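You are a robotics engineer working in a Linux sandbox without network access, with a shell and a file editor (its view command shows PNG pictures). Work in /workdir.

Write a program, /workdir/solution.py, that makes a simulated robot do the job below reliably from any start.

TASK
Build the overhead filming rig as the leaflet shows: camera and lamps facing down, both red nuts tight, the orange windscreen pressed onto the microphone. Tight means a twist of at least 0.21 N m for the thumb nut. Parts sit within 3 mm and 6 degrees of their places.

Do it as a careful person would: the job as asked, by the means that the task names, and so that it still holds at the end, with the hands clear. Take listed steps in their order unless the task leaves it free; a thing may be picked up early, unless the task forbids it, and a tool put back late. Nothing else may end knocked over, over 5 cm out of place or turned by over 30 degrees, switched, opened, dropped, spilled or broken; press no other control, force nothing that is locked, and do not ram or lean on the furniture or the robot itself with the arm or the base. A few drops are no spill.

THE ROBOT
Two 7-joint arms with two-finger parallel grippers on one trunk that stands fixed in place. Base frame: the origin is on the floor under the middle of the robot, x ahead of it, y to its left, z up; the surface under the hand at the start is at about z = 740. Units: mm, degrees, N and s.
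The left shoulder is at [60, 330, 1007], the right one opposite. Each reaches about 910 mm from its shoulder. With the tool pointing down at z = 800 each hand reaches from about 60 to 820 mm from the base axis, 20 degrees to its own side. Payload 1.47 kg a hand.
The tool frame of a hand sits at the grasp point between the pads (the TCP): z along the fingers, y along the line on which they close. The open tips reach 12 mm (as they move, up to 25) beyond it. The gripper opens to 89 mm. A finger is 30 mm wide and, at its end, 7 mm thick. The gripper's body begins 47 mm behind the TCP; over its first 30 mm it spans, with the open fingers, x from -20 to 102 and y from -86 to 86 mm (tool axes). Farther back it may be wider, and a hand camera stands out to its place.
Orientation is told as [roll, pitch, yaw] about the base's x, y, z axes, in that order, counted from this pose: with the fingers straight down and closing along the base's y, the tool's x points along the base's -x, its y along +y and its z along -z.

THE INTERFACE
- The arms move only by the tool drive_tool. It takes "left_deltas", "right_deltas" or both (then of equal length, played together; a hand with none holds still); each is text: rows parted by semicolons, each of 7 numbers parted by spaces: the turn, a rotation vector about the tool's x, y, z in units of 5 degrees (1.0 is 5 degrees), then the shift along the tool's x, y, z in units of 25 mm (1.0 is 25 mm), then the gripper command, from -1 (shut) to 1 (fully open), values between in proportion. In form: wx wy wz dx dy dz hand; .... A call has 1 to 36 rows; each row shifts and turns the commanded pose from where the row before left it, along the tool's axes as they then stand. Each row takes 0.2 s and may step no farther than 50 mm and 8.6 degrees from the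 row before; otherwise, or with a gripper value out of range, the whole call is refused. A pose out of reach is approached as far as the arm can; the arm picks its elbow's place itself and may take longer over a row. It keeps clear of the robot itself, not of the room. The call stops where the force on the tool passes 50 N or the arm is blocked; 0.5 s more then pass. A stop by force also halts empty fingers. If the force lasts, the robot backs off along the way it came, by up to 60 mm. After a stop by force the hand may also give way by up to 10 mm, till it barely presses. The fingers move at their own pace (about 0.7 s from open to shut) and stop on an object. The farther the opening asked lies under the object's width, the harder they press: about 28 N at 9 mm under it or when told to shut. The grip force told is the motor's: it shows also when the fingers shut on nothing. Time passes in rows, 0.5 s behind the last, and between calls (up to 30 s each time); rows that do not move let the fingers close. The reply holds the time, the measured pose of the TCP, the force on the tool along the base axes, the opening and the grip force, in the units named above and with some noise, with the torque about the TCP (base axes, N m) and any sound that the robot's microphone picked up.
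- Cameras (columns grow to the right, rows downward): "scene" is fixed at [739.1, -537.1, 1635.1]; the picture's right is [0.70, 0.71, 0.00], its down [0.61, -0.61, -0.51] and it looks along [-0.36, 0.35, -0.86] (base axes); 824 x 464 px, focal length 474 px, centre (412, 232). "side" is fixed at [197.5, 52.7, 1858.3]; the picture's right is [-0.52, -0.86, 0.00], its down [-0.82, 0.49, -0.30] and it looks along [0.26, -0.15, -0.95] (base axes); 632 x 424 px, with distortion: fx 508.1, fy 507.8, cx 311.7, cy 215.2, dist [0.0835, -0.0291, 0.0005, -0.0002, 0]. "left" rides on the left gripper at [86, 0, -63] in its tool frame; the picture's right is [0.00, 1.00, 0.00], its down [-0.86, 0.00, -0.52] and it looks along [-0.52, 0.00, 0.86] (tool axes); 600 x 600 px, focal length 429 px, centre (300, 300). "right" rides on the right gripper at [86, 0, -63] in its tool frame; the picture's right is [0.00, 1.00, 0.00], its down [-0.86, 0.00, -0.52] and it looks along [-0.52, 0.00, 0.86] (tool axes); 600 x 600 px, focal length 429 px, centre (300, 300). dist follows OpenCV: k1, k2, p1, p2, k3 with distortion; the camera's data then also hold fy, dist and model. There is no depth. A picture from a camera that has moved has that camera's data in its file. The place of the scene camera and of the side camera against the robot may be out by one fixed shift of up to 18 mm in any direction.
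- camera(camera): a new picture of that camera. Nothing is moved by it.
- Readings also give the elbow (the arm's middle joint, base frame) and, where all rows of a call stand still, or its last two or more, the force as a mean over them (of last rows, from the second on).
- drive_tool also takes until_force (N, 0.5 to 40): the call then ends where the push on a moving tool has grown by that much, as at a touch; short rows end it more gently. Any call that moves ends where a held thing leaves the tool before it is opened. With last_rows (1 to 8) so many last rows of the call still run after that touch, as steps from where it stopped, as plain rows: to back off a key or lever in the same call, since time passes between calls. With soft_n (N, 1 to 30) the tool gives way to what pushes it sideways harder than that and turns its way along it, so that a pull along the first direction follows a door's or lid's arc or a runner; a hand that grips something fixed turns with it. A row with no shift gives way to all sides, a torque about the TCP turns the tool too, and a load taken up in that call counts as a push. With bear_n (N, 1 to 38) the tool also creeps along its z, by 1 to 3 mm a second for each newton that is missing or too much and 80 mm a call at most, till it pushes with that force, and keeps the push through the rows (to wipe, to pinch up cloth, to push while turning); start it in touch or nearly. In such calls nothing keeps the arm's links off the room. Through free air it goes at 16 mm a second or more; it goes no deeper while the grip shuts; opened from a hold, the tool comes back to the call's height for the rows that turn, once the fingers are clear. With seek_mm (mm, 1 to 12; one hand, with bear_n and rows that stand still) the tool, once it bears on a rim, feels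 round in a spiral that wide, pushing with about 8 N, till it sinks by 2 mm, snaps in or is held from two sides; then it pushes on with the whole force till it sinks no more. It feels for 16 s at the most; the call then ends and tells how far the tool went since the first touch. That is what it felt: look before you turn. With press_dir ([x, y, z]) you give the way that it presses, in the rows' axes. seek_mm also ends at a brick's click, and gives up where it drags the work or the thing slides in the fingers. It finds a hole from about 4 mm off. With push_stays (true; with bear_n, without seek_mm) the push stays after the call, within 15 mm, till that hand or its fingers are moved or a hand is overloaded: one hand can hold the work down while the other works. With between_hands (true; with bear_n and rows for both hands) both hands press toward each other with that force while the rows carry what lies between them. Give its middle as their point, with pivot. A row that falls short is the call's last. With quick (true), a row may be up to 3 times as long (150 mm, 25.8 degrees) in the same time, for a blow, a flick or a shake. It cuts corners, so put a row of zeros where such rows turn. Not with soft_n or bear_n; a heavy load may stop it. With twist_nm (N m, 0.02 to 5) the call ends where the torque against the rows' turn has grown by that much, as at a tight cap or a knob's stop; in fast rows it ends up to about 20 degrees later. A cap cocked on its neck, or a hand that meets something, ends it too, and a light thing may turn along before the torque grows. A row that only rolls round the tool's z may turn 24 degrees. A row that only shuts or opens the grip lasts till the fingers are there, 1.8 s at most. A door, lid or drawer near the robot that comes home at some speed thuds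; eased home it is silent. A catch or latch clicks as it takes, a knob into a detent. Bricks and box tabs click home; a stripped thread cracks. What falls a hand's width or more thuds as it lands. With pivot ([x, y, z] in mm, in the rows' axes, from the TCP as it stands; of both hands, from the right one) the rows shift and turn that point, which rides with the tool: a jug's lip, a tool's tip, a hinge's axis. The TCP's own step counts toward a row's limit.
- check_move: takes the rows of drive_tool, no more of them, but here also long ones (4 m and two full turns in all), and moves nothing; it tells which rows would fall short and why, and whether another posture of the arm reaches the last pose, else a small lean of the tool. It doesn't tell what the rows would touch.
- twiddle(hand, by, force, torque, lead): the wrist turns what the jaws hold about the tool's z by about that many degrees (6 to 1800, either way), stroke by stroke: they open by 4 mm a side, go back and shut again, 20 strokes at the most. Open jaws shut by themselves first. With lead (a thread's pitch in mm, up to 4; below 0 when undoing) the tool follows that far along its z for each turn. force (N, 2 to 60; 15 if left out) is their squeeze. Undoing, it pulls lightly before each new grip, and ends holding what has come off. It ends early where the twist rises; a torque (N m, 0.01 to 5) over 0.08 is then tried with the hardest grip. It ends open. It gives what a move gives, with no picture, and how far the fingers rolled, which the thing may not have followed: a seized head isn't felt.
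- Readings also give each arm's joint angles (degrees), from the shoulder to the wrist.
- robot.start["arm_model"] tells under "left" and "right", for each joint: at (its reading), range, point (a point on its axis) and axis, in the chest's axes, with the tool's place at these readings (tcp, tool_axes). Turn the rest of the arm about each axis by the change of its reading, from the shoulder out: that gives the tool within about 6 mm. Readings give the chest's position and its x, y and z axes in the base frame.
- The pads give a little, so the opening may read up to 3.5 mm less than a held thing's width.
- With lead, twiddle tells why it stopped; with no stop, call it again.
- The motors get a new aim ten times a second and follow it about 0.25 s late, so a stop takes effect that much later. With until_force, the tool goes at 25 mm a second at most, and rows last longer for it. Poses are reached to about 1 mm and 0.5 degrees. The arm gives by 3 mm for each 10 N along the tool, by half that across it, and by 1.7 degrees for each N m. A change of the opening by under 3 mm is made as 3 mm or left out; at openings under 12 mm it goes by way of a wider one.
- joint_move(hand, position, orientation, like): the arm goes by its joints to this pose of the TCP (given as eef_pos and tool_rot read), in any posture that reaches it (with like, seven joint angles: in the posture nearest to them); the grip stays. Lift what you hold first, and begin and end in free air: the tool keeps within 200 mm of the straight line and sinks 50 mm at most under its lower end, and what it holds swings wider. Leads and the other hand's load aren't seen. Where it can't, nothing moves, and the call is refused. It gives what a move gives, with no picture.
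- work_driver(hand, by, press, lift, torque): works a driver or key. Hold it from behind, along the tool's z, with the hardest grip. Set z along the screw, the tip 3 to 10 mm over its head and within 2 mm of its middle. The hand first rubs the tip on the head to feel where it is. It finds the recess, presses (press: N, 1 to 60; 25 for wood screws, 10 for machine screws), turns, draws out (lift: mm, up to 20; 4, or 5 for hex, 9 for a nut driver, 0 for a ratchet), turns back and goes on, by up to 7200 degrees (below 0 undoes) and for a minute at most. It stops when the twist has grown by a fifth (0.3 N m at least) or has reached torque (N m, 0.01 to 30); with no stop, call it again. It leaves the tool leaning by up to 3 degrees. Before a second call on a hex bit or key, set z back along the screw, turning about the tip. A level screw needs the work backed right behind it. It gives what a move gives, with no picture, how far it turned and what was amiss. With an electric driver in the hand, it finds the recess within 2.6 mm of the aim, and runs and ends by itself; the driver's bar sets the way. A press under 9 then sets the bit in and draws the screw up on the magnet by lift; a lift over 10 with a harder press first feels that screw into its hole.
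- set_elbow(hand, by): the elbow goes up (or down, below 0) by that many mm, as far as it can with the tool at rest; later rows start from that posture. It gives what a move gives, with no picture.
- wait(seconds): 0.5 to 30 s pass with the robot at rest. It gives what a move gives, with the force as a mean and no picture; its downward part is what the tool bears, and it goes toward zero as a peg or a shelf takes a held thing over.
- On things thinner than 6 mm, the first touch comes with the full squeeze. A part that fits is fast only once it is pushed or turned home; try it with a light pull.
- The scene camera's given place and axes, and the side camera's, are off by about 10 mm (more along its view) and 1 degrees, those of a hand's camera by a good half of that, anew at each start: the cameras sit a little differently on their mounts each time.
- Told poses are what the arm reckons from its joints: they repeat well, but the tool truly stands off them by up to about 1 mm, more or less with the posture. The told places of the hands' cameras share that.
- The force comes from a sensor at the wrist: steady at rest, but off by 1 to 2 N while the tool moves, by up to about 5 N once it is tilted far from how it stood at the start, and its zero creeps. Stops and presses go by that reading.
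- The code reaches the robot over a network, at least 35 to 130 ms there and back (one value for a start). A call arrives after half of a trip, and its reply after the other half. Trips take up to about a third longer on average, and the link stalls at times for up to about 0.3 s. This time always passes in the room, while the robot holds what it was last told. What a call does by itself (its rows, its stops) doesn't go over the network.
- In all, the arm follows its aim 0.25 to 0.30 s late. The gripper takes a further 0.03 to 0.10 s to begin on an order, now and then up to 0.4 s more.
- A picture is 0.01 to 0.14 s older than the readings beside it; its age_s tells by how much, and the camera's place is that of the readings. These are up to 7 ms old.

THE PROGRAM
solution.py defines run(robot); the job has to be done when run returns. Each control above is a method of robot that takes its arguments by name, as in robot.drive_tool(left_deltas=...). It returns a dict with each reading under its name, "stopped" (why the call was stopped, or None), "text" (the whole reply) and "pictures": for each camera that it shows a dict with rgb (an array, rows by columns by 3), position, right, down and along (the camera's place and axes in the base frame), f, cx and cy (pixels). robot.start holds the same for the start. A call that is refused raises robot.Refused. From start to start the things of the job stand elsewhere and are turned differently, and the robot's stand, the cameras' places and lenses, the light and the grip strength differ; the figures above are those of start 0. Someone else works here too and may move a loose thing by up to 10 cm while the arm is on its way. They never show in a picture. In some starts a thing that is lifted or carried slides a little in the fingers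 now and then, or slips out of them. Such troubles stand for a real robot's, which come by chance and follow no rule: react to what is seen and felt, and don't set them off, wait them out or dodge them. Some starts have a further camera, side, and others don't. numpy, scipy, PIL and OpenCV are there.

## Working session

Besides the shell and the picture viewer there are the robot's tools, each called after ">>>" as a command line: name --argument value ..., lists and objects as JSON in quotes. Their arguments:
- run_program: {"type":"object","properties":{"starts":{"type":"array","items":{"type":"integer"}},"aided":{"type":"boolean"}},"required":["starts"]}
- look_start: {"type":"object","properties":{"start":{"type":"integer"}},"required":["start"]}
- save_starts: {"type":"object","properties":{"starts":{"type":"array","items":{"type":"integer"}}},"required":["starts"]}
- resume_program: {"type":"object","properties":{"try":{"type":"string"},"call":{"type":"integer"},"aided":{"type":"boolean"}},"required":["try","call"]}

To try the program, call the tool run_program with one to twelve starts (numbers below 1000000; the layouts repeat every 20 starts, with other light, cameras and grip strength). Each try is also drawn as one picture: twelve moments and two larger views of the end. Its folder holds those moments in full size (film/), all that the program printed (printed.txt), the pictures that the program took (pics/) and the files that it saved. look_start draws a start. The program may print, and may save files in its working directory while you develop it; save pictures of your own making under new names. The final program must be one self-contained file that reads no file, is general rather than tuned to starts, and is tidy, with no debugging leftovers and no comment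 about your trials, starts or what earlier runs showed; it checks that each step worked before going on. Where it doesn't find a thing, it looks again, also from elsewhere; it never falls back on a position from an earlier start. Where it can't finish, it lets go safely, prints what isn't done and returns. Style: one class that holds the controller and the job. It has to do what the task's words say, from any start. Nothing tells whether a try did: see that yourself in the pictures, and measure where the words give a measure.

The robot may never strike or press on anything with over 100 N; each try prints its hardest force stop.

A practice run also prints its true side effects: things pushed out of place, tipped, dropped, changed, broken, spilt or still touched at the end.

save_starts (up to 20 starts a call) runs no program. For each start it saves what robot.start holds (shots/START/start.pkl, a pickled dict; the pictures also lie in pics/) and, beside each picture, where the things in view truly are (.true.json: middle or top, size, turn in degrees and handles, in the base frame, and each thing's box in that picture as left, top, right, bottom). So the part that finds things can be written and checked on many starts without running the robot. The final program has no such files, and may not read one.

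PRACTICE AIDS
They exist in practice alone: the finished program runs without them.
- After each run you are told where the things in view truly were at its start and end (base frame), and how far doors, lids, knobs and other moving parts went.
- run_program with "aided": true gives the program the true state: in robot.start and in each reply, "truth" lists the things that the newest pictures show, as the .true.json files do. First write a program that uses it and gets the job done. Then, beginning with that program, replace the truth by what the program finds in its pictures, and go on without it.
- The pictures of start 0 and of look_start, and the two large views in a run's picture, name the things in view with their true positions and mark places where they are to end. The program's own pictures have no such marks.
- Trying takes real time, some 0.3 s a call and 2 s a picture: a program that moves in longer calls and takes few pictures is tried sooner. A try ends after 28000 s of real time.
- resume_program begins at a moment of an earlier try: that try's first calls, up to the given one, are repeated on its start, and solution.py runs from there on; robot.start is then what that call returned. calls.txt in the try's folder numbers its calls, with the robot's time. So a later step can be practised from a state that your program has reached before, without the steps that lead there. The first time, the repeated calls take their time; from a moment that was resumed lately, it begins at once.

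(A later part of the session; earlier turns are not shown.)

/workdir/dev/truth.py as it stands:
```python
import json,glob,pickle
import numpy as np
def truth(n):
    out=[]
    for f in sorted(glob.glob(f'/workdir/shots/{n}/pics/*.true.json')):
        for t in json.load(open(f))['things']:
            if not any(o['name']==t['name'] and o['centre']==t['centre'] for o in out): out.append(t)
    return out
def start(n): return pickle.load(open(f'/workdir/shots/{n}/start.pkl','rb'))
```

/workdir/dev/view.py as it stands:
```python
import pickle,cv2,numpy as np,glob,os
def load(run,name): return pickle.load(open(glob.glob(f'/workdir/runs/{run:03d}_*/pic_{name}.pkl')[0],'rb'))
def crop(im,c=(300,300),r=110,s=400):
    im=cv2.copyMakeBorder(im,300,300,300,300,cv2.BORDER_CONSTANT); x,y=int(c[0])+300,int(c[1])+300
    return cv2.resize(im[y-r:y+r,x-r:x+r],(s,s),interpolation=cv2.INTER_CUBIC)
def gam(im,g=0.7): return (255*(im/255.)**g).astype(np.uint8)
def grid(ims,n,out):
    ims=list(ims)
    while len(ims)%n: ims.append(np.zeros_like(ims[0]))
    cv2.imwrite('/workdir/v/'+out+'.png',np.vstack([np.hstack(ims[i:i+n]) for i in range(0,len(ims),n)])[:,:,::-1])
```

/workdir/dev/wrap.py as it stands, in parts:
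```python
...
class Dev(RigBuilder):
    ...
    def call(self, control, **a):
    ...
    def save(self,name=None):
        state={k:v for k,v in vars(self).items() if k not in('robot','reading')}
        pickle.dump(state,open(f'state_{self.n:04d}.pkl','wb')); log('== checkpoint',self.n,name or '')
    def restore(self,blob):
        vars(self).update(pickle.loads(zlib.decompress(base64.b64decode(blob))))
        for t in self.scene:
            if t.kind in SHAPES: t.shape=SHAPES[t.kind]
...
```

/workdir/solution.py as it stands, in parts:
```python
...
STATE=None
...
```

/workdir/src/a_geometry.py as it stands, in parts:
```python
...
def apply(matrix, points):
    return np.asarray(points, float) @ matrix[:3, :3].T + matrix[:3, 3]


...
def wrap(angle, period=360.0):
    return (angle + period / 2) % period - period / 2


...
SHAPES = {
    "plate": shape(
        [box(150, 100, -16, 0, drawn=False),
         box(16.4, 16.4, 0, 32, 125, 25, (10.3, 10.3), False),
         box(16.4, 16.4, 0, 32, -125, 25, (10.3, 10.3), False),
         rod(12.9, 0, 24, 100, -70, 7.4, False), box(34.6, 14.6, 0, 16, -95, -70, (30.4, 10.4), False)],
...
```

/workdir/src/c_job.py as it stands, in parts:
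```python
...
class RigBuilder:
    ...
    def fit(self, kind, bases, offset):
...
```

```bash
cd /workdir && cat src/b_vision.py
```

```text
# ---------------------------------------------------------------- vision

def project(view, points):
    local = apply(inverse(view.camera), points)
    return local[..., :2] / np.maximum(local[..., 2:], 1.0) * view.focal + view.centre


def lookup(image, pixels):
    rows = pixels.reshape(-1, pixels.shape[-2], 2).astype(np.float32)
    return cv2.remap(image, rows, None, cv2.INTER_LINEAR).reshape(*pixels.shape[:-1], -1)


def normals(view, points, tangents):
    """The pixels of edge points, and the directions across the edge there."""
    pixels = project(view, points)
    return pixels, unit(project(view, points + tangents) - pixels)[..., ::-1] * [-1, 1]


def doubled(directions):
    x, y = directions[..., 0], directions[..., 1]
    return np.stack([x * x - y * y, 2 * x * y], -1)


def edge_field(image):
    """Per pixel, a vector of length 0 to 1 at twice the angle of the colour gradient."""
    slopes = np.stack([cv2.Sobel(image, cv2.CV_32F, *order, scale=0.125) for order in ((1, 0), (0, 1))], -1)
    field = doubled(slopes).mean(2)
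    energy = np.linalg.norm(field, axis=2, keepdims=True)
    return field / (energy + 6 + 6 * np.median(energy[energy > 0]))


def in_sight(view, points, scene):
    """Which points the view shows, with the scene's things and the fingers in the way."""
    clear = (np.abs(project(view, points) - view.centre) < view.centre - 5).all(1)
    blockers = [(thing.shape.solids, thing.pose, -0.3) for thing in scene]
    for solids, place, swell in blockers + [(finger_solids(view.width), view.tool, 1.2)]:
        local = inverse(place)
        clear[clear] = ~hidden(solids, apply(local, view.camera[:3, 3]), apply(local, points[clear]), swell)
    return clear


def seen_edges(view, thing, scene):
    """The thing's visible edges in its own frame; a last column marks printed stripes."""
    edges = outline(thing.shape, apply(inverse(thing.pose), view.camera[:3, 3]))
    edges = np.c_[edges, np.zeros(len(edges))]
    if thing.shape.stripes is not None:
        edges = np.vstack([edges, np.c_[thing.shape.stripes, np.ones(len(thing.shape.stripes))]])
    return edges[in_sight(view, apply(thing.pose, edges[:, :3]), scene + [thing])]


def edge_offsets(view, pixels, across, stripe, reach):
    """How far across each pixel the nearest edge lies, and how strong it is."""
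    ticks = np.arange(-np.ceil(reach) - 3.5, np.ceil(reach) + 3.6, 0.5)
    samples = pixels[:, None] + ticks[:, None] * across[:, None]
    along = across[:, None, ::-1] * [1, -1]
    profile = np.mean([lookup(view.image, samples + k * along) for k in (-1.5, 0, 1.5)], 0)
    step = np.linalg.norm(profile[:, 7:-5] - profile[:, 5:-7], axis=2) / np.sqrt(3)
    ridge = (profile[:, 6:-6] - (profile[:, :-12] + profile[:, 12:]) / 2).mean(2)
    response, ticks = np.maximum(np.where(stripe[:, None], ridge, step), 0), ticks[7:-7]
    before, here, after = response[:, :-2], response[:, 1:-1], response[:, 2:]
    merit = ((here >= before) & (here > after)) * np.sqrt(here) * np.exp(-(ticks / reach) ** 2)
    best = np.arange(len(pixels)), merit.argmax(1)
    bend = np.minimum(before[best] - 2 * here[best] + after[best], -1e-6)
    return ticks[best[1]] + 0.25 * (before[best] - after[best]) / bend, here[best] * (merit.max(1) > 0)


def measure(view, thing, edges, reach):
    points = apply(thing.pose, edges[:, :3])
    pixels, across = normals(view, points, edges[:, 3:6] @ thing.pose[:3, :3].T)
    offsets, strength = edge_offsets(view, pixels, across, edges[:, 6] > 0, reach)
    return points, across, np.where(strength > 0, offsets, 0), strength ** 2 / (strength ** 2 + 9.0)


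def refine(thing, views, scene, spread, frame, reaches=(3, 2, 1.5, 1.5)):
    """Fits the thing's pose to the edges; spread is how far it may be off along and about frame's axes."""
    start, total, axes = thing.pose, np.zeros(6), frame[:3, :3]
    stiffness = np.diag(1 / np.maximum(spread, 1e-3) ** 2)
    visible = [(view, seen_edges(view, thing, scene)) for view in views]
    for reach in reaches:
        matrix, vector = stiffness.copy(), -stiffness @ total
        for view, edges in visible:
            if len(edges):
                points, across, offsets, weight = measure(view, thing, edges, reach)
                pixels = project(view, points)
                slope = np.stack([((project(view, points + a) - pixels) * across).sum(1) for a in axes.T], 1)
                rows = np.c_[slope, np.radians(np.cross(apply(inverse(frame), points), slope))]
                weight = weight * (1 + 8 * edges[:, 6]) / (1 + (3 * offsets / reach) ** 2) / 4
                matrix += rows.T @ (rows * weight[:, None])
                vector += rows.T @ (offsets * weight)
        total += np.linalg.solve(matrix, vector)
        thing.pose = nudged(start, total, frame)


def settle(thing, views, scene, spread, frame):
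    """Brings a rough pose near enough for refine, by sampling poses on ever sharper edge fields."""
    random = np.random.default_rng(0)
    start, mean, scatter = thing.pose, np.zeros(6), np.diag(np.square(spread))
    for blur in (5, 5, 3, 3, 3, 1.5, 1.5, 1.5):
        steps = random.multivariate_normal(mean, scatter, 240)
        turns = Rotation.from_rotvec(steps[:, 3:], degrees=True).as_matrix().transpose(0, 2, 1)
        merit = -0.002 * ((steps / np.maximum(spread, 1e-3)) ** 2).sum(1)
        local = inverse(frame) @ start
        for view in views:
            edges = seen_edges(view, thing, scene)
            edges = edges[::len(edges) // 150 + 1]
            if len(edges) > 5:
                points = apply(frame, apply(local, edges[:, :3]) @ turns + steps[:, None, :3])
                tangents = edges[:, 3:6] @ local[:3, :3].T @ turns @ frame[:3, :3].T
                pixels, across = normals(view, points, tangents)
                field = cv2.GaussianBlur(view.field, (0, 0), blur)
                merit += (lookup(field, pixels) * doubled(across)).sum(2).mean(1) / len(views)
        elite = steps[np.argsort(-merit)[:24]]
        mean, scatter = elite.mean(0), 0.85 * np.cov(elite.T) + 0.15 * scatter
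        thing.pose = nudged(start, mean, frame)


def support(thing, views, scene):
    """The share of the thing's visible edges that the pictures confirm."""
    confirmed, count = 0.0, 10
    for view in views:
        edges = seen_edges(view, thing, scene)
        if len(edges):
            points, across, offsets, weight = measure(view, thing, edges, 2.0)
            aligned = (unit(lookup(view.field, project(view, points) + offsets[:, None] * across))
                       * doubled(across)).sum(1) > 0.7
            confirmed += (weight * (np.abs(offsets) < 1.2) * (aligned | (edges[:, 6] > 0))).sum()
            count += len(edges)
    return confirmed / count


def candidates(model, views, height, centre, radius, count):
    """Upright poses, the base at height, whose plan outline best matches the pictures."""
    scale = 2.0
    ticks = np.arange(-radius - 200, radius + 200, scale)
    plane = np.stack(np.meshgrid(ticks + centre[0], ticks + centre[1], [height + model.plan[0, 2]]), -1)[:, :, 0]
    field = np.mean([edge_field(lookup(cv2.GaussianBlur(view.image, (0, 0), 1.0), project(view, plane)))
                     for view in views], 0)
    field = cv2.GaussianBlur(field, (0, 0), 1.0)
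    extent = np.hypot(*model.plan[:, :2].T).max()
    size = int(extent / scale) + 2
    turns = np.arange(0, min(model.period, 180) or 1, min(12, 300 / extent))
    scores = []
    for turn in turns:
        spin = pose(rpy=(0, 0, turn))[:2, :2]
        cells = np.round(model.plan[:, :2] @ spin.T / scale).astype(int) + size
        template = np.zeros((2 * size + 1, 2 * size + 1, 2), np.float32)
        template[cells[:, 1], cells[:, 0]] = -doubled(model.plan[:, 3:5] @ spin.T)
        scores.append(cv2.matchTemplate(field, template, cv2.TM_CCORR))
    plane, best, which = plane[size:-size, size:-size], np.max(scores, 0), np.argmax(scores, 0)
    best *= cv2.blur(tinted(views, plane, model).astype(np.float32), (17, 17)) > 0.15
    best[np.abs(plane[..., :2] - centre[:2]).max(2) > radius] = -np.inf
    poses = []
    for _ in range(count):
        peak = np.unravel_index(best.argmax(), best.shape)
        poses.append(pose((*plane[peak][:2], height), (0, 0, turns[which[peak]])))
        best[np.linalg.norm(plane - plane[peak], axis=2) < 12] = -np.inf
    half_turn = pose((*2 * model.plan[:, :2].mean(0), 0), (0, 0, 180))
    return poses + ([place @ half_turn for place in poses] if model.period == 360 else [])


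def tints(view, points):
    """Colours at points: the logs of red and blue over green, and of green over the plate's."""
    colour = np.log((lookup(view.image, project(view, points)) + 1) / view.grey)
    return np.stack([colour[..., 0] - colour[..., 1], colour[..., 2] - colour[..., 1], colour[..., 1]], -1)


def tinted(views, plane, model):
    return np.any([np.linalg.norm(tints(view, plane)[..., :2] - model.tint, axis=2) < 0.3 for view in views], 0)


def has_its_colour(thing, views, scene):
    model, points = thing.shape, apply(thing.pose, thing.shape.tops)
    visible = [(view, points[in_sight(view, points, scene + [thing])]) for view in views]
    seen = [tints(view, spots) for view, spots in visible if len(spots)]
    if not seen:
        return False
    *tint, light = np.median(np.vstack(seen), 0)
    return np.linalg.norm(np.subtract(tint, model.tint)) < 0.3 and model.light[0] < light < model.light[1]


def patches(mask, plane, least):
    """The points of the plane in each connected patch of the mask, largest first."""
    _, labels, stats, _ = cv2.connectedComponentsWithStats(mask.astype(np.uint8))
    areas = stats[1:, cv2.CC_STAT_AREA]
    return [plane[labels == 1 + k] for k in np.argsort(-areas) if areas[k] >= least]


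def table_plane(height):
    return np.stack(np.meshgrid(np.arange(150, 950, 3.0), np.arange(-700, 750, 3.0), [height]), -1)[:, :, 0]


def bridge_poses(views):
    """Rough poses of the bridge, which may lean on a rim, from the blue in the pictures."""
    plane = table_plane(TABLE + 22)
    poses = []
    for patch in patches(tinted(views, plane, SHAPES["bridge"]), plane, 400)[:2]:
        middle, size, turn = cv2.minAreaRect(patch[:, :2].astype(np.float32))
        poses += [pose((*middle, TABLE + 12), (roll, 0, turn + 90 * (size[1] > size[0]))) for roll in (0, -25, 25)]
    return poses


def leaflet(views, scene):
    """The leaflet's leaning face as an obstacle, from where its white foot meets the table."""
    plane = table_plane(TABLE)
    colours = [(tints(view, plane), (np.abs(project(view, plane) - view.centre) < 290).all(2)) for view in views]
    white = [(np.linalg.norm(tint[..., :2], axis=2) < 0.25) & (tint[..., 2] > 0.6) for tint, _ in colours]
    mask = np.any(white, 0) & np.all([w | ~inside for w, (_, inside) in zip(white, colours)], 0)
    mask &= (plane[..., 0] > 560) & (plane[..., 1] < 150)
    mask &= room(plane.reshape(-1, 3), scene).reshape(mask.shape) > 12
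    for patch in patches(mask, plane, 500)[:1]:
        corners = cv2.convexHull(patch[:, :2].astype(np.float32))[:, 0]
        sides = np.roll(corners, -1, 0) - corners
        foot = sides[:, 1].argmin()
        place = pose((*corners[foot], TABLE), (0, 0, np.degrees(np.arctan2(sides[foot, 0], -sides[foot, 1]))))
        local = apply(inverse(place), patch)
        span = local[local[:, 0] < 60, 1]
        face = box(10, np.ptp(span) / 2 + 30, 0, 350, x=10, y=(span.min() + span.max()) / 2)
        return [Record(kind="leaflet", shape=shape([face], 360, 0), pose=place @ pose(rpy=(0, 25, 0)), base=None)]
    return []


def sighting(view, place, edges, reach):
    """Clear edge points of something that stands at place: their model points, pixels and normals."""
    points, across, offsets, weight = measure(view, Record(pose=place), edges, reach)
    pixels = project(view, points) + offsets[:, None] * across
    clear = (weight > 0.8) & (np.abs(pixels - view.centre) < view.centre - 8).all(1)
    return Record(view=view, points=edges[clear, :3], pixels=pixels[clear], across=across[clear])


def hand_eye(stripes, fingers, mount, plate):
    """The camera's pose on the tool and the plate's pose that explain all sightings."""
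    def solution(x):
        return mount @ pose(x[:3], x[3:6]), pose(plate[:3, 3] + x[6:9], (0, 0, heading(plate) + x[9]))

    def errors(x):
        camera, place = solution(x)
        misses = [x[:3] / 10, x[3:6], [(place[2, 3] - TABLE - 16) * 0.7]]
        for sight, frame in [(s, place) for s in stripes] + [(s, s.view.tool) for s in fingers]:
            view = Record(camera=sight.view.tool @ camera, focal=sight.view.focal, centre=sight.view.centre)
            misses.append(((project(view, apply(frame, sight.points)) - sight.pixels) * sight.across).sum(1))
        return np.concatenate(misses)

    fit = least_squares(errors, least_squares(errors, np.zeros(10)).x, loss="soft_l1", f_scale=0.7)
    return (*solution(fit.x), np.median(np.abs(fit.fun)))
```

```bash
cd /workdir && cat src/c_job.py
```

```text
# ---------------------------------------------------------------- the job

STOCK = {
    "left": {"frame tray": 1, "bridge": 1, "post": 2, "microphone": 1, "windscreen": 1, "nut": 2},
    "right": {"camera tray": 1, "recorder": 1, "diffuser": 2, "lamp": 2, "camera": 1, "battery": 1},
}
HOLDERS = {"post": [(85, 110, 4), (20, 110, 4)], "microphone": [(85, 20, 4)]}

# Ways to hold a part: the hand's turn about the part's z, the width there, the fingertips' least height.
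GRIPS = {
    "microphone": [(0, 12, 64.5)],
    "recorder": [(0, 20, 22), (90, 60, 22)],
    "windscreen": [(0, 28, 4)],
    "post": [(0, 20, 127)],
    "bridge": [(0, 49, 9), (90, 69, 9)],
    "nut": [(0, 28, 2)],
    "diffuser": [(0, 42, 17)],
    "lamp": [(0, 40, 19)],
    "camera": [(0, 21, 31.5), (90, 43, 31.5)],
    "battery": [(0, 12, 14), (90, 34, 14)],
}

# How deep a part goes into its seat, and the push that takes it home.
FITS = {
    "microphone": (24, 12), "recorder": (16, 12), "windscreen": (17, 14), "post": (32, 12), "bridge": (18, 12),
    "nut": (10, 4), "diffuser": (16, 12), "lamp": (16, 12), "camera": (14, 12), "battery": (12, 12),
}


class Setback(Exception):
    """A step went wrong in a way that a new attempt may mend."""


def hold(turn, width, lowest, tilt):
    """The tool's pose on a part, leaning by tilt about the line on which the fingers close."""
    slope = np.sin(np.radians(tilt))
    aside = min(8.0, 16 * slope)
    tips = tool_pose((0, 0, lowest + (15 - aside) * slope), (0, tilt, turn))
    return Record(pose=tips @ pose((aside, 0, -finger_reach(width))), width=width, lowest=lowest, tilt=tilt)


def seat_pose(seat):
    """Where a part belongs: at an offset on one base, or midway between two."""
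    if len(seat.bases) == 1:
        return seat.bases[0].pose @ pose(seat.offset)
    first, second = (apply(base.pose, seat.offset) for base in seat.bases)
    return pose((first + second) / 2, (0, 0, np.degrees(np.arctan2(*(second - first)[1::-1]))))


def vantage(eye, target, turn, mount):
    """The tool pose that puts the camera at eye, looking at target."""
    along = unit(target - eye)
    down = unit(np.cross(along, pose(rpy=(0, 0, turn))[:3, 1]))
    camera = pose(eye)
    camera[:3, :3] = np.c_[np.cross(down, along), down, along]
    return camera @ inverse(mount)


class RigBuilder:
    """Moves one hand at a time, keeps a model of the scene and fits the parts in the leaflet's order."""

    def __init__(self, robot):
        self.robot, self.reading = robot, robot.start
        self.arms = {hand: self.describe_arm(hand) for hand in HANDS}
        self.arm = self.arms["left"]
        self.scene = []
        self.plate = None
        self.held = None

    def describe_arm(self, hand):
        start = self.robot.start
        model = start["arm_model"][hand]
        chest, tool = pose(start["chest position"]), pose(model["tcp"])
        tool[:3, :3] = Rotation.from_matrix(np.transpose(model["tool_axes"])).as_matrix()
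        aim = tool_pose(start[f"{hand}_eef_pos"], start[f"{hand}_tool_rot"])
        return Record(hand=hand, side=SIDE[hand], chest=chest, tool=tool, at=np.array(model["at"]),
                      points=np.array(model["point"]), axes=unit(np.array(model["axis"])),
                      shoulder=apply(chest, model["point"][0]), aim=aim, opening=OPEN, grey=np.ones(3),
                      mount=pose(apply(inverse(aim), start["pictures"][hand]["position"]), CAMERA_TURN),
                      rest=tool_pose((370, 400 * SIDE[hand], 1120), (0, 0, 180)))

    # ------------------------------------------------------------ moving

    def call(self, control, **arguments):
        reply = getattr(self.robot, control)(**arguments)
        self.reading = {**self.reading, **reply}
        return reply.get("stopped")

    def sensed(self, name):
        return self.reading[f"{self.arm.hand}_{name}"]

    def tool(self):
        return tool_pose(self.sensed("eef_pos"), self.sensed("tool_rot"))

    def drive(self, path, **options):
        """Plays tool poses as rows, and tells why that stopped, if it did."""
        arm = self.arm
        for first in range(0, len(path), 36):
            rows = []
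            for goal in path[first:first + 36]:
                step = inverse(arm.aim) @ goal
                turn = Rotation.from_matrix(step[:3, :3]).as_rotvec(degrees=True)
                rows.append(" ".join(f"{x:.5f}" for x in (*turn / 5, *step[:3, 3] / 25, 2 * arm.opening / OPEN - 1)))
                arm.aim = goal
            stopped = self.call("drive_tool", **{f"{arm.hand}_deltas": "; ".join(rows)}, **options)
            if stopped or options.keys() & {"soft_n", "bear_n"}:
                arm.aim = self.tool()
            if stopped:
                return stopped
        return None

    def move(self, goal, stride=20.0, **options):
        return self.drive(straight(self.arm.aim, goal, stride), **options)

    def rise(self, height, **options):
        return self.move(shifted(self.arm.aim, height * UP), 12.0, **options)

    def align(self, goal):
        """Comes down to goal in short steps, each making up for the error left by the one before."""
        for height in (6.0, 3.0, 0.0):
            self.arm.aim = self.tool()
            path = straight(self.arm.aim, shifted(goal, height * UP), 12.0, 3.0)
            if self.drive(path + path[-1:] * 2):
                raise Setback("the hand met something")

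    def set_fingers(self, opening):
        self.arm.opening = float(np.clip(opening, 0, OPEN))
        self.drive([self.arm.aim])

    def jump(self, goal):
        """Goes by the joints, which also puts the elbow on top."""
        arm = self.arm
        joints = postures(arm, [arm.aim, goal])[0]
        try:
            stopped = self.call("joint_move", hand=arm.hand, position=goal[:3, 3].tolist(),
                                orientation=tool_angles(goal).tolist(), like=joints[1].tolist())
            arm.aim = self.tool() if stopped else goal
        except self.robot.Refused:
            stopped = self.drive(sweep(arm, joints))
        if stopped:
            raise Setback("the hand was stopped on its way")

    def clearance(self, tools, opening, load=None, ignored=None):
        """For each tool pose, the room left round the hand and the points of its load."""
        scene = [thing for thing in self.scene if thing is not ignored and thing is not self.held]
        clouds = [(skin(finger_solids(opening), 6.0), 0.0), (skin(body_solids(opening), 14.0), 5.0)]
        gaps = []
        for cloud, margin in clouds + ([] if load is None else [(load, 0.0)]):
            points = np.vstack([apply(tool, cloud) for tool in tools])
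            gap = np.minimum(room(points, scene), points[:, 2] - TABLE + 3)
            gaps.append(gap.reshape(len(tools), -1).min(1) - margin)
        return np.min(gaps, 0)

    def ways_out(self, tool):
        """Joint waypoints that lift the hand from a pose and draw the arm in, each with its effort."""
        joints, strain = postures(self.arm, [shifted(tool, rise * UP) for rise in (0, 50, 110, 190, 280)])
        ways = []
        for level, lifted in enumerate(joints):
            if level == 0 or np.isfinite(strain[level]):
                tucked = np.array([lifted[0], -30, 0, 105, 0, 80, lifted[6]])
                for tuck in (0, 1, 2):
                    way = [joints[0]] + [lifted] * (level > 0) + [lifted + 0.4 * tuck * (tucked - lifted)] * (tuck > 0)
                    ways.append((level + 1.6 * tuck, way))
        return ways

    def route(self, goal):
        """Waypoints of the least roundabout way to goal that keeps well clear of the scene."""
        arm, best = self.arm, (np.inf, None)
        load = apply(self.held.in_hand, self.held.shape.surface[::3]) if self.held else None
        opening = self.sensed("gripper_width")
        ends = np.array([arm.aim, goal])
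        at_ends = self.clearance(ends, opening, load)
        pairs = itertools.product(self.ways_out(arm.aim), self.ways_out(goal))
        for (_, out), (_, back) in sorted(pairs, key=lambda pair: pair[0][0] + pair[1][0]):
            path = sweep(arm, out + back[::-1])
            from_ends = np.linalg.norm(path[:, None, :3, 3] - ends[:, :3, 3], axis=2)
            wanted = np.minimum((at_ends - 3 + 0.15 * np.maximum(from_ends - 40, 0)).min(1), 30)
            shortfall = (wanted - self.clearance(path, opening, load)).max()
            if shortfall < best[0]:
                best = shortfall, out[1:] + back[::-1]
            if shortfall <= 0:
                break
        if best[0] > 15:
            raise Setback("no clear way leads there")
        return list(linkage(arm, np.array(best[1]))[2][:-1]) + [goal]

    def travel(self, goal):
        for waypoint in self.route(goal):
            self.jump(waypoint)

    def park(self):
        if np.linalg.norm((self.arm.aim - self.arm.rest)[:3, 3]) > 5:
            self.travel(self.arm.rest)

    def use(self, hand):
        if hand != self.arm.hand:
            self.park()
            self.arm = self.arms[hand]

    # ------------------------------------------------------------ looking

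    def look(self):
        arm = self.arm
        self.call("wait", seconds=0.5)
        self.call("camera", camera=arm.hand)
        picture = self.reading["pictures"][arm.hand]
        axes = np.transpose([picture["right"], picture["down"], picture["along"]])
        tool = pose(self.sensed("eef_pos"))
        tool[:3, :3] = Rotation.from_matrix(axes).as_matrix() @ pose(rpy=CAMERA_TURN)[:3, :3].T
        image = cv2.GaussianBlur(np.asarray(picture["rgb"], np.float32), (0, 0), 0.7)
        return Record(image=image, field=edge_field(image), tool=tool, camera=tool @ arm.mount,
                      focal=picture["f"], centre=np.array([picture["cx"], picture["cy"]]) - 0.5,
                      width=self.sensed("gripper_width"), grey=arm.grey)

    def look_at(self, target, eye, turn=0.0):
        """A picture of target from eye, or from as near to it as the arm comes with ease."""
        arm, eye = self.arm, np.array(eye, float)
        out = unit((eye - arm.shoulder) * [1, 1, 0])
        eyes = [eye + shift * out - drop * UP for shift in range(-300, 250, 30) for drop in (0, 40, 80)]
        bearing = np.degrees(np.arctan2(*(eye - arm.shoulder)[1::-1]))
        tools = [vantage(point, np.array(target, float), bearing + 180 + turn, arm.mount) for point in eyes]
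        cost = postures(arm, tools)[1] + np.linalg.norm(eyes - eye, axis=1) / 200
        cost[self.clearance(tools, arm.opening) < 25] = np.inf
        if not np.isfinite(cost.min()):
            raise Setback("no place to look from is in reach")
        self.travel(tools[cost.argmin()])
        return self.look()

    def others(self, thing):
        return [other for other in self.scene if other is not thing]

    def shift_riders(self, thing, change):
        for rider in self.scene:
            if rider.base is thing:
                rider.pose = change @ rider.pose
                self.shift_riders(rider, change)

    def track(self, thing, views):
        """Updates a thing's pose from pictures; False if they do not show it about there."""
        others, before = self.others(thing), thing.pose
        tipping = {"plate": 0.0, "bridge": 2.0}.get(thing.kind, 0.7)
        spread = np.array([2, 2, 0.7, tipping, tipping, 2.0 if thing.shape.period else 0.0])
        trials = [make(thing.kind, before), make(thing.kind, before)]
        settle(trials[1], views, others, 1.5 * spread, before)
        for trial in trials:
            refine(trial, views, others, spread, trial.pose)
        scores = [support(trial, views, others) for trial in trials]
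        if max(scores) < 0.8 * thing.shape.proof:
            return False
        thing.pose = trials[scores[1] > scores[0] + 0.03].pose
        self.shift_riders(thing, thing.pose @ inverse(before))
        return True

    def find_plate(self, view, centre, radius):
        plates = [make("plate", place) for place in candidates(SHAPES["plate"], [view], TABLE + 16, centre, radius, 2)]
        for plate in plates:
            refine(plate, [view], [], [8, 8, 10, 1, 1, 3], plate.pose, (10, 7, 5, 3, 2, 1.5))
        plate = max(plates, key=lambda trial: support(trial, [view], []))
        return plate if support(plate, [view], []) > 0.78 else None

    def search_plate(self):
        for x, y in ((530, 20), (480, 170), (480, -130), (640, 20)):
            view = self.look_at((x + 20, y, TABLE), (x, y + 20, 1230))
            plate = self.find_plate(view, np.array([x, y, TABLE]), 220)
            if plate:
                return plate
        raise Setback("the plate is not in sight")

    def calibrate(self):
        """Finds how the hand's camera sits, from the plate's printed frame and the fingers."""
        arm, centre = self.arm, apply(self.plate.pose, (0, 15, 0))
        out = unit((centre - arm.shoulder) * [1, 1, 0])
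        across = np.cross(UP, out)
        stripes = []
        for offset, turn in ((-30 * out + 50 * across, -75), (110 * out, 0), (-30 * out - 50 * across, 75)):
            view = self.look_at(centre, centre + offset + 340 * UP, turn)
            plate = self.find_plate(view, centre, 40)
            if not plate:
                raise Setback("the plate is no longer where it was")
            edges = seen_edges(view, plate, [])
            stripes.append(sighting(view, plate.pose, edges[edges[:, 6] > 0], 1.5))
        views = [sight.view for sight in stripes]
        mount, place, _ = hand_eye(stripes, [], arm.mount, plate.pose)
        for reach in (5, 2):
            fingers = []
            for view in views:
                view.camera, edges = view.tool @ mount, finger_edges(view.width)
                fingers.append(sighting(view, view.tool, np.c_[edges, np.zeros(len(edges))], reach))
            mount, place, miss = hand_eye(stripes, fingers, mount, place)
        if miss > 0.5:
            raise Setback("the pictures of the plate disagree")
        arm.mount, self.plate.pose = mount, place
        field = apply(place, line((-80, 50, 0), (80, 50, 0))[:, :3])
        arm.grey = np.median(lookup(views[0].image, project(views[0], field)), 0) + 1

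    def look_around(self, centre):
        side = self.arm.side
        return [self.look_at((centre[0] + dx, centre[1] + dy, TABLE), (centre[0] + ex, centre[1] + ey, 1200))
                for dx, dy, ex, ey in ((-60, 0, -110, 0), (-10, 30 * side, -20, 80 * side), (70, 0, 110, -70 * side))]

    def rough_poses(self, kind, views, centre):
        if kind == "bridge":
            return bridge_poses(views)
        if kind.endswith("tray"):
            return candidates(SHAPES[kind], views, TABLE, centre, 220, 2)
        trays = [thing for thing in self.scene if thing.kind == "frame tray"]
        held_upright = [tray.pose @ pose(holder) for tray in trays for holder in HOLDERS.get(kind, [])]
        return held_upright + candidates(SHAPES[kind], views, TABLE + 4, centre, 240, 6)

    def spot(self, kind, count, views, centre):
        """Adds up to count things of a kind to the scene, the best confirmed first."""
        model = SHAPES[kind]
        spread = np.array([8, 6, 7, 10, 4, 3] if kind == "bridge" else [2, 2, 2, 0, 0, 3 if model.period else 0], float)
        ranked = []
        for place in self.rough_poses(kind, views, centre):
            thing = make(kind, place)
            settle(thing, views, self.scene, spread, place)
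            refine(thing, views, self.scene, np.minimum(spread, 3), thing.pose)
            if has_its_colour(thing, views, self.scene):
                ranked.append((support(thing, views, self.scene), thing))
        for score, thing in sorted(ranked, key=lambda entry: -entry[0]):
            overlap = np.mean(room(apply(thing.pose, model.surface), self.scene) < -2.5)
            if count and score > model.proof and overlap < 0.05:
                self.scene.append(thing)
                count -= 1

    def missing(self, stock):
        have = [thing.kind for thing in self.scene]
        return {kind: count - have.count(kind) for kind, count in stock.items() if count > have.count(kind)}

    def take_stock(self):
        """Finds the tray on this hand's side of the plate, and the parts on and around it."""
        side, stock = self.arm.side, STOCK[self.arm.hand]
        corners = apply(self.plate.pose, [(x, y, 0) for x in (-150, 150) for y in (-100, 100)])
        centre = np.array([510, side * ((side * corners[:, 1]).max() + 170), TABLE])
        for offset in ((0, 0, 0), (30, 50 * side, 0), (-30, -30 * side, 0)):
            views = self.look_around(centre + offset)
            for kind, count in self.missing(stock).items():
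                self.spot(kind, count, views, centre)
                centre = next((thing.pose[:3, 3] for thing in self.scene if thing.kind == next(iter(stock))), centre)
            if side < 0 and self.missing({"leaflet": 1}):
                self.scene += leaflet(views, self.scene)
            if not self.missing(stock):
                return

    def survey(self):
        for hand in HANDS:
            self.arm = self.arms[hand]
            self.rise(max(1120 - self.arm.aim[2, 3], 0))
        for hand in reversed(HANDS):
            self.arm = self.arms[hand]
            self.jump(self.arm.rest)
        self.plate = self.search_plate()
        self.scene.append(self.plate)
        for hand in HANDS:
            self.use(hand)
            self.calibrate()
            self.take_stock()

    # ------------------------------------------------------------ handling parts

    def best_turn(self, arm, part, place, grasp, lift):
        """Of the turns that leave a part as it is, the one that suits the arm best, and its cost."""
        turns = [pose(rpy=(0, 0, turn)) for turn in np.arange(0, 360, part.shape.period or 15)]
        tools = [place @ turn @ grasp.pose for turn in turns]
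        cost = postures(arm, tools)[1] + postures(arm, [shifted(tool, lift * UP) for tool in tools])[1]
        for k in np.flatnonzero(np.isfinite(cost)):
            way = [shifted(tools[k], height * UP) for height in (3, lift / 2, lift)]
            gap = self.clearance(way, grasp.width + 12, ignored=part)
            cost[k] += np.inf if gap.min() < 2 else (np.maximum(1 - gap / (4, 12, 15), 0) ** 2).sum()
        return cost.min(), turns[cost.argmin()]

    def plan(self, part, seat):
        """The hand and the hold with which the part can be both taken and fitted."""
        best = np.inf, None, None
        for tilt in (0, 8, 16, 23, 30, 37, 44):
            for arm, grip in itertools.product(self.arms.values(), GRIPS[part.kind]):
                grasp = hold(*grip, tilt)
                cost = tilt / 25 + (part.kind not in STOCK[arm.hand]) + 0.3 * GRIPS[part.kind].index(grip)
                for place, lift in ((part.pose, 45), (seat_pose(seat), FITS[part.kind][0] + 25)):
                    if cost < best[0]:
                        cost += self.best_turn(arm, part, place, grasp, lift)[0]
                if cost < best[0]:
                    best = cost, arm.hand, grasp
        if best[1] is None:
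            raise Setback(f"no hand can take the {part.kind} to its place")
        return best[1:]

    def pick(self, part, grasp):
        part.pose = part.pose @ self.best_turn(self.arm, part, part.pose, grasp, 45)[1]
        lift = max(45, part.shape.top - grasp.lowest + 15)
        self.set_fingers(grasp.width + 12)
        self.travel(shifted(part.pose @ grasp.pose, lift * UP))
        if not self.track(part, [self.look()]):
            self.scene = self.others(part)
            raise Setback(f"the {part.kind} is no longer where it was")
        goal = part.pose @ grasp.pose
        self.move(shifted(goal, (lift - 10) * UP))
        if self.move(shifted(goal, 6 * UP), 5.0, until_force=8):
            self.rise(lift)
            raise Setback(f"the fingers met something by the {part.kind}")
        self.align(goal)
        self.set_fingers(0)
        if abs(self.sensed("gripper_width") - grasp.width) > 3.5:
            self.set_fingers(grasp.width + 12)
            self.rise(lift)
            raise Setback(f"the fingers missed the {part.kind}")
        part.in_hand = inverse(grasp.pose)
        part.grasp, part.base, self.held = grasp, None, part
        self.rise(40)

    def check_hold(self, view):
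        """Measures how the part sits between the fingers."""
        part = self.held
        others, expected = self.others(part), view.tool @ part.in_hand
        pads = view.tool @ pose((0, 0, finger_reach(view.width) - 8))
        trials = [make(part.kind, expected), make(part.kind, expected)]
        settle(trials[1], [view], others, np.array([4, 0.3, 4, 0.3, 6, 0.3]), pads)
        for trial in trials:
            refine(trial, [view], others, [1, 0.4, 1, 0.4, 1.5, 0.4], pads)
        scores = [support(trial, [view], others) for trial in trials]
        part.pose = trials[scores[1] > scores[0] + 0.05].pose
        part.in_hand = inverse(view.tool) @ part.pose
        return max(scores)

    def bring(self, seat):
        """Carries the held part over its seat, measures both, and gives the tool's pose with the part home."""
        part, depth = self.held, FITS[self.held.kind][0]
        part.grasp.pose = inverse(part.in_hand)
        turn = self.best_turn(self.arm, part, seat_pose(seat), part.grasp, depth + 25)[1]
        home = seat_pose(seat) @ turn @ inverse(part.in_hand)
        back = -unit(home[:3, 0] * [1, 1, 0])
        self.travel(shifted(home, (depth + 25) * UP + 25 * back))
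        view = self.look()
        self.check_hold(view)
        for base in [self.plate] + [base for base in seat.bases if base is not self.plate]:
            self.track(base, [view])
        return seat_pose(seat) @ turn @ inverse(part.in_hand)

    def insert(self, home):
        part = self.held
        depth, push = FITS[part.kind]
        self.align(shifted(home, (depth + 3) * UP))
        self.move(shifted(home, -6 * UP), 3.0, until_force=push, soft_n=3)
        return self.tool()[2, 3] - home[2, 3]

    def release(self, seat):
        part, self.held = self.held, None
        part.pose, part.base = self.tool() @ part.in_hand, seat.bases[0]
        self.set_fingers(part.grasp.width + 12)
        self.rise(max(45, part.shape.top - part.grasp.lowest + 15))
        self.track(part, [self.look()])

    def fit(self, kind, bases, offset):
        seat = Record(bases=bases, offset=offset)
        part = next(thing for thing in self.scene if thing.kind == kind and thing.base is None)
        hand, grasp = self.plan(part, seat)
        self.use(hand)
        self.pick(part, grasp)
        self.check_hold(self.look())
        self.insert(self.bring(seat))
        self.release(seat)
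        return part
```

```bash
cd /workdir && cat dev/mk.py dev/wrap.py dev/e1.py dev/lg dev/vis.py; ls dev; ls
```

```text
#!/usr/bin/env python3
"""mk.py EXPERIMENT [run call] -> solution.py ;  mk.py final"""
import sys,glob,pickle,zlib,base64
src='\n\n'.join(open(f).read() for f in sorted(glob.glob('/workdir/src/*.py')))
if sys.argv[1]!='final':
    blob=None
    if len(sys.argv)>2:
        st=pickle.load(open(glob.glob(f'/workdir/runs/{sys.argv[2]}*/state_{int(sys.argv[3]):04d}.pkl')[0],'rb'))
        for t in st['scene']:
            if t.kind!='leaflet': t.shape=None
        blob=base64.b64encode(zlib.compress(pickle.dumps(st))).decode()
    src+=open('/workdir/dev/wrap.py').read()+f'\nSTATE={blob!r}\n'+open(f'/workdir/dev/{sys.argv[1]}.py').read()
    src+='''
def run(robot):
    d=Dev(robot)
    if STATE: d.restore(STATE)
    try: experiment(d)
    except Exception: log(traceback.format_exc()); print('EXC',traceback.format_exc().splitlines()[-1])
'''
open('/workdir/solution.py','w').write(src); compile(src,'s','exec')


# ================================================================ development wrapper
import pickle, time, base64, zlib, traceback
np.set_printoptions(precision=1, suppress=True, linewidth=200)
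def log(*a):
    with open('log.txt', 'a') as f: print(*a, file=f)
def brief(P): return f"{P[:3,3]} {Rotation.from_matrix(P[:3,:3]).as_euler('xyz',degrees=True)}"
def delta(A,B):
    D=inverse(A)@B; return f"d{D[:3,3]} r{Rotation.from_matrix(D[:3,:3]).as_rotvec(degrees=True)}"
_support = support
SCORES=[]
def support(thing, views, scene):
    s=_support(thing, views, scene); SCORES.append(round(float(s),2)); return s
def slim(things): return [(t.kind,t.pose.copy()) for t in things if t.kind in SHAPES]
class Dev(RigBuilder):
    n=0; pics=0
    def call(self, control, **a):
        try: r=super().call(control, **a)
        except self.robot.Refused as e: log('REFUSED',control,e); raise
        self.n+=1; l=self.reading; h=self.arm.hand
        if control=='camera' or a=={'seconds':.5}: return r
        o={k:v for k,v in a.items() if not k.endswith('deltas') and k not in('hand','like','position','orientation')}
        rows=sum(v.count(';')+1 for k,v in a.items() if k.endswith('deltas'))
        extra=''
        known=('left_','right_','chest','time:'); text=[t for t in l['text'].split('\n') if t and not t.startswith(known)]
        log(f"  #{self.n} t{l['time']} {h[0]} {control[:5]}{rows or ''} {o or ''} p{l[h+'_eef_pos']} {l[h+'_tool_rot']} e{self.tool()[:3,3]-(a.get('position') or self.arm.aim[:3,3])} F{l[h+'_contact_force']} T{l[h+'_ft_torque']} w{l[h+'_gripper_width']} J{[int(j) for j in l[h+'_joint angles']]}", *text)
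        return r
    def look(self):
        v=super().look(); v.n=self.n
        ok,jpg=cv2.imencode('.png',self.reading['pictures'][self.arm.hand]['rgb'])
        pickle.dump(dict(png=jpg,view={k:x for k,x in vars(v).items() if k not in('image','field')},scene=slim(self.scene),held=self.held and (self.held.kind,self.held.in_hand),truth=self.reading.get('truth')),open(f'view_{self.n:04d}.pkl','wb'))
        log(f'  #{self.n} picture'); return v
    def track(self, thing, views, *a, **k):
        b=thing.pose; SCORES.clear(); r=super().track(thing, views, *a, **k); log('track',thing.kind,r,SCORES,brief(thing.pose),'moved',thing.pose[:3,3]-b[:3,3],delta(b,thing.pose).split(' r')[1],self.err(thing)); return r
    def err(self,thing):
        T=[t for t in self.reading.get('truth') or [] if thing.kind.split()[-1] in t['name'].split()[-1]]
        if not T: return ''
        c=apply(thing.pose,thing.shape.middle); t=min(T,key=lambda t:np.linalg.norm(c-t['centre'])); return f"vs truth {c-t['centre']} tilt {t['tilt']}"
    def check_hold(self, view):
        b=self.held.in_hand; SCORES.clear(); r=super().check_hold(view); log('hold',self.held.kind,SCORES,delta(b,self.held.in_hand),self.err(self.held)); return r
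    def spot(self,kind,count,views,centre,*a):
        n=len(self.scene); SCORES.clear(); t=time.process_time(); r=super().spot(kind,count,views,centre,*a); log('spot',kind,SCORES,[brief(t.pose) for t in self.scene[n:]],f'{time.process_time()-t:.1f}s'); return r
    def calibrate(self):
        b=self.arm.mount; super().calibrate(); log('mount',delta(b,self.arm.mount),'plate',brief(self.plate.pose))
    def plan(self,part,seat):
        t=time.process_time(); r=super().plan(part,seat); log('PLAN',part.kind,r[0],'w',r[1].width,'tilt',r[1].tilt,f'{time.process_time()-t:.1f}s'); return r
    def route(self,goal):
        t=time.process_time(); r=super().route(goal); t=time.process_time()-t
        if t>1.5: log(f'route {len(r)} rows {t:.1f}s')
        return r
    def insert(self,*a):
        r=super().insert(*a); log('INSERT',self.held and self.held.kind,r); return r
    def save(self,name=None):
        state={k:v for k,v in vars(self).items() if k not in('robot','reading')}
        pickle.dump(state,open(f'state_{self.n:04d}.pkl','wb')); log('== checkpoint',self.n,name or '')
    def restore(self,blob):
        vars(self).update(pickle.loads(zlib.decompress(base64.b64decode(blob))))
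        for t in self.scene:
            if t.kind in SHAPES: t.shape=SHAPES[t.kind]
    def all(self,kind): return [t for t in self.scene if t.kind==kind]
def experiment(d):
    d.survey(); d.save('survey'); p=d.plate
    mic=d.fit('microphone',[p],(100,-70,0)); d.fit('recorder',[p],(-95,-70,0)); d.fit('windscreen',[mic],(0,0,63)); d.save()
    xs=sorted((125,-125),key=lambda x:-np.linalg.norm(apply(p.pose,(x,25,0))-d.arms['left'].shoulder))
    posts=[d.fit('post',[p],(x,25,0)) for x in xs]; d.save('posts')
#!/bin/bash
# lg [run-prefix] : log of the newest (or given) run
d=$(ls -d /workdir/runs/${1}* | tail -1); cat $d/log.txt
import sys,pickle,glob,time
sys.path.insert(0,'/workdir/dev')
from view import crop,gam,grid
from truth import truth
for _f in ('a_geometry','b_vision'): exec(open(f'/workdir/src/{_f}.py').read())
np.set_printoptions(precision=2,suppress=True,linewidth=170)
NAMES={'plate':'filming plate','frame tray':'frame tray','camera tray':'camera tray','microphone':'microphone','recorder':'sound recorder','windscreen':'microphone windscreen','post':'square post','bridge':'camera bridge','nut':'thumb nut','diffuser':'lamp diffuser','lamp':'puck lamp','camera':'video camera','battery':'camera battery'}
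NOM=pose((86,0,-63),(-31.13,0,90))
def mkview(p,l,hand,mount=np.eye(4)):
    told=np.eye(4); told[:3,:3]=Rotation.from_matrix(np.array([p['right'],p['down'],p['along']]).T).as_matrix(); told[:3,3]=p['position']
    tool=told@inverse(NOM); tool[:3,3]=l[hand+'_eef_pos']; raw=told; told=tool@NOM
    img=cv2.GaussianBlur(p['rgb'].astype(np.float32),(0,0),0.7)
    return Record(rgb=p['rgb'],image=img,field=edge_field(img),told=told,camera=told@mount,focal=p['f'],centre=np.array([p['cx'],p['cy']])-.5,tool=tool,raw=raw,width=l[hand+'_gripper_width'],hand=hand)
def ld(s,n,mount=np.eye(4)):
    p,l,t=pickle.load(open(f'/workdir/runs/010_start{s}/pic_{n}.pkl','rb')); return mkview(p,l,'left' if n[0]=='l' else 'right',mount)
def mkthing(kind,P): return Record(kind=kind,shape=SHAPES[kind],pose=P)
def overlay(v,things,scene=None,c=None,r=300,s=600):
    pts=np.vstack([project(v,apply(t.pose,seen_edges(v,t,scene or [])[:,:3])) for t in things])
    if c is None: c=np.round((pts.min(0)+pts.max(0))/2) if not r else (300,300)
    c=np.array(c); r=r or int(min(300,max(25,(pts.max(0)-pts.min(0)).max()*.65)))
    im=crop(gam(v.rgb),c,r,s).copy()
    for u in (pts-c+r+.5)*s/(2*r)-.5: cv2.circle(im,(int(u[0]*16),int(u[1]*16)),12,(255,0,255),-1,cv2.LINE_AA,4)
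    return im
import functools
@functools.lru_cache(None)
def truth(s):
    out=[]
    for f in glob.glob(f'/workdir/runs/010_start{s}/pic_*.pkl'):
        for t in pickle.load(open(f,'rb'))[2]:
            if not any(o['name']==t['name'] and np.linalg.norm(np.subtract(o['centre'],t['centre']))<5 for o in out): out.append(t)
    return out
def dump(run,n):
    d=pickle.load(open(glob.glob(f'/workdir/runs/{run}*/view_{n:04d}.pkl')[0],'rb')); v=Record(**d['view']); v.rgb=cv2.imdecode(d['png'],1)
    v.image=cv2.GaussianBlur(v.rgb.astype(np.float32),(0,0),0.7); v.field=edge_field(v.image); v.scene=[make(*x) for x in d['scene']]; v.held=d['held']; v.truth=d['truth']; return v
def views(run): return sorted(int(f[-8:-4]) for f in glob.glob(f'/workdir/runs/{run}*/view_*.pkl'))
P6.pkl
base0.py
base1.py
e1.py
exp_head.py
kin1.py
lg
m1.py
m2.py
m3.py
m4.py
measure.py
mk.py
mounts.pkl
mounts2.pkl
scenes.pkl
survey0.py
truth.py
view.py
vis.py
wrap.py
dev
pics
runs
shots
solution.py
src
start0
v
```

```bash
cd /workdir && sed -i 's/trials\[scores\[1\] > scores\[0\] + 0.03\]/trials[int(scores[1] > scores[0] + 0.03)]/; s/trials\[scores\[1\] > scores\[0\] + 0.05\]/trials[int(scores[1] > scores[0] + 0.05)]/' src/c_job.py && cat > dev/e2.py <<'EOF'
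def experiment(d):
    p=d.plate
    mic=d.fit('microphone',[p],(100,-70,0)); d.fit('recorder',[p],(-95,-70,0)); d.fit('windscreen',[mic],(0,0,63)); d.save()
    xs=sorted((125,-125),key=lambda x:-np.linalg.norm(apply(p.pose,(x,25,0))-d.arms['left'].shoulder))
    posts=[d.fit('post',[p],(x,25,0)) for x in xs]; d.save('posts')
EOF
python3 dev/mk.py e2 014 53; ls runs; tail -5 runs/014_start0/calls.txt | cut -c1-200; sed -n 50,56p runs/014_start0/calls.txt | cut -c1-150
```

```text
002_start0
003_start0
005_start0
006_start0
007_start0
008_start0
009_start0
010_start1
010_start11
010_start17
010_start18
010_start25
010_start3
010_start6
010_start8
011_start0
012_start0
013_start0
014_start0
55 97.6 s drive_tool
56 99.9 s joint_move
57 100.8 s joint_move
58 101.9 s wait
59 101.9 s camera
50 83.3 s camera
51 84.7 s joint_move
52 85.7 s wait
53 85.8 s camera
54 95.4 s joint_move
55 97.6 s drive_tool
56 99.9 s joint_move
```

View /workdir/start0/pics/000_scene.png

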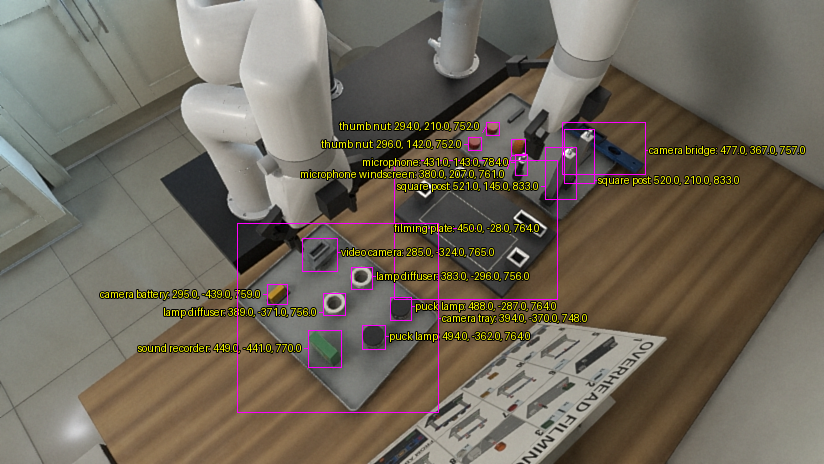

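>>> resume_program --try "014_start0" --call 53 --aided true

```text
start 0: the program crashed; ended at 86 s after 0 calls; force stops 0; side effects: none; picture: runs/015_start0/film.png
truly, at the start (base frame, mm): filming plate middle [450.0, -28.0, 764.0], turned -176.0 degrees; camera bridge middle [477.0, 367.0, 757.0], turned 1.0 degrees; square post middle [520.0, 210.0, 833.0], turned -89.0 degrees; lamp diffuser middle [383.0, -296.0, 756.0], turned -85.0 degrees; puck lamp middle [488.0, -287.0, 764.0], turned -85.0 degrees; square post middle [521.0, 145.0, 833.0], turned -89.0 degrees; lamp diffuser middle [389.0, -371.0, 756.0], turned -85.0 degrees; puck lamp middle [494.0, -362.0, 764.0], turned -85.0 degrees; video camera middle [285.0, -324.0, 765.0], turned -85.0 degrees; camera battery middle [295.0, -439.0, 759.0], turned -85.0 degrees; sound recorder middle [449.0, -441.0, 770.0], turned 5.0 degrees; microphone middle [431.0, 143.0, 784.0], turned -89.0 degrees; thumb nut middle [294.0, 210.0, 752.0], turned -89.0 degrees; thumb nut middle [296.0, 142.0, 752.0], turned -89.0 degrees; microphone windscreen middle [380.0, 207.0, 761.0], turned -89.0 degrees; camera tray middle [394.0, -370.0, 748.0], turned -85.0 degrees
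truly, at the end (base frame, mm): filming plate middle [450.0, -28.0, 764.0], turned -176.0 degrees; camera bridge middle [477.0, 367.0, 757.0], turned 1.0 degrees; square post middle [520.0, 210.0, 833.0], turned -89.0 degrees; lamp diffuser middle [383.0, -296.0, 756.0], turned -85.0 degrees; puck lamp middle [488.0, -287.0, 764.0], turned -85.0 degrees; square post middle [521.0, 145.0, 833.0], turned -89.0 degrees; lamp diffuser middle [389.0, -371.0, 756.0], turned -85.0 degrees; puck lamp middle [494.0, -362.0, 764.0], turned -85.0 degrees; video camera middle [285.0, -324.0, 765.0], turned -85.0 degrees; camera battery middle [295.0, -439.0, 759.0], turned -85.0 degrees; sound recorder middle [449.0, -441.0, 770.0], turned 5.0 degrees; microphone middle [431.0, 143.0, 784.0], turned -89.0 degrees; thumb nut middle [294.0, 210.0, 752.0], turned -89.0 degrees; thumb nut middle [296.0, 142.0, 752.0], turned -89.0 degrees; microphone windscreen middle [380.0, 207.0, 761.0], turned -89.0 degrees; filming rig leaflet middle [761.0, -319.0, 873.0], turned -96.0 degrees
Traceback (most recent call last):
  File "solution.py", line 1117, in run
    d=Dev(robot)
  File "solution.py", line 647, in __init__
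    self.arms = {hand: self.describe_arm(hand) for hand in HANDS}
                       ~~~~~~~~~~~~~~~~~^^^^^^
  File "solution.py", line 662, in describe_arm
    mount=pose(apply(inverse(aim), start["pictures"][hand]["position"]), CAMERA_TURN),
                                   ~~~~~~~~~~~~~~~~~^^^^^^
KeyError: 'left'
```

```bash
cd /workdir && python3 - <<'EOF'
s=open('dev/mk.py').read()
s=s.replace("""    d=Dev(robot)
    if STATE: d.restore(STATE)
""","""    if STATE:
        d=Dev.__new__(Dev); d.robot=robot; d.reading=robot.start; d.restore(STATE)
    else: d=Dev(robot)
""")
open('dev/mk.py','w').write(s)
s=open('dev/wrap.py').read()
s=s.replace("""        state={k:v for k,v in vars(self).items() if k not in('robot','reading')}
""","""        state={k:v for k,v in vars(self).items() if k not in('robot','reading')}
        state['reading']={k:v for k,v in self.reading.items() if k not in('pictures','arm_model')}
""")
s=s.replace("""            if t.kind in SHAPES: t.shape=SHAPES[t.kind]
""","""            if t.kind in SHAPES: t.shape=SHAPES[t.kind]
        if 'left_eef_pos' not in self.reading: self.call('wait',seconds=0.5)
""")
open('dev/wrap.py','w').write(s)
EOF
python3 dev/mk.py e2 014 53
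```

```text
(no output)
```

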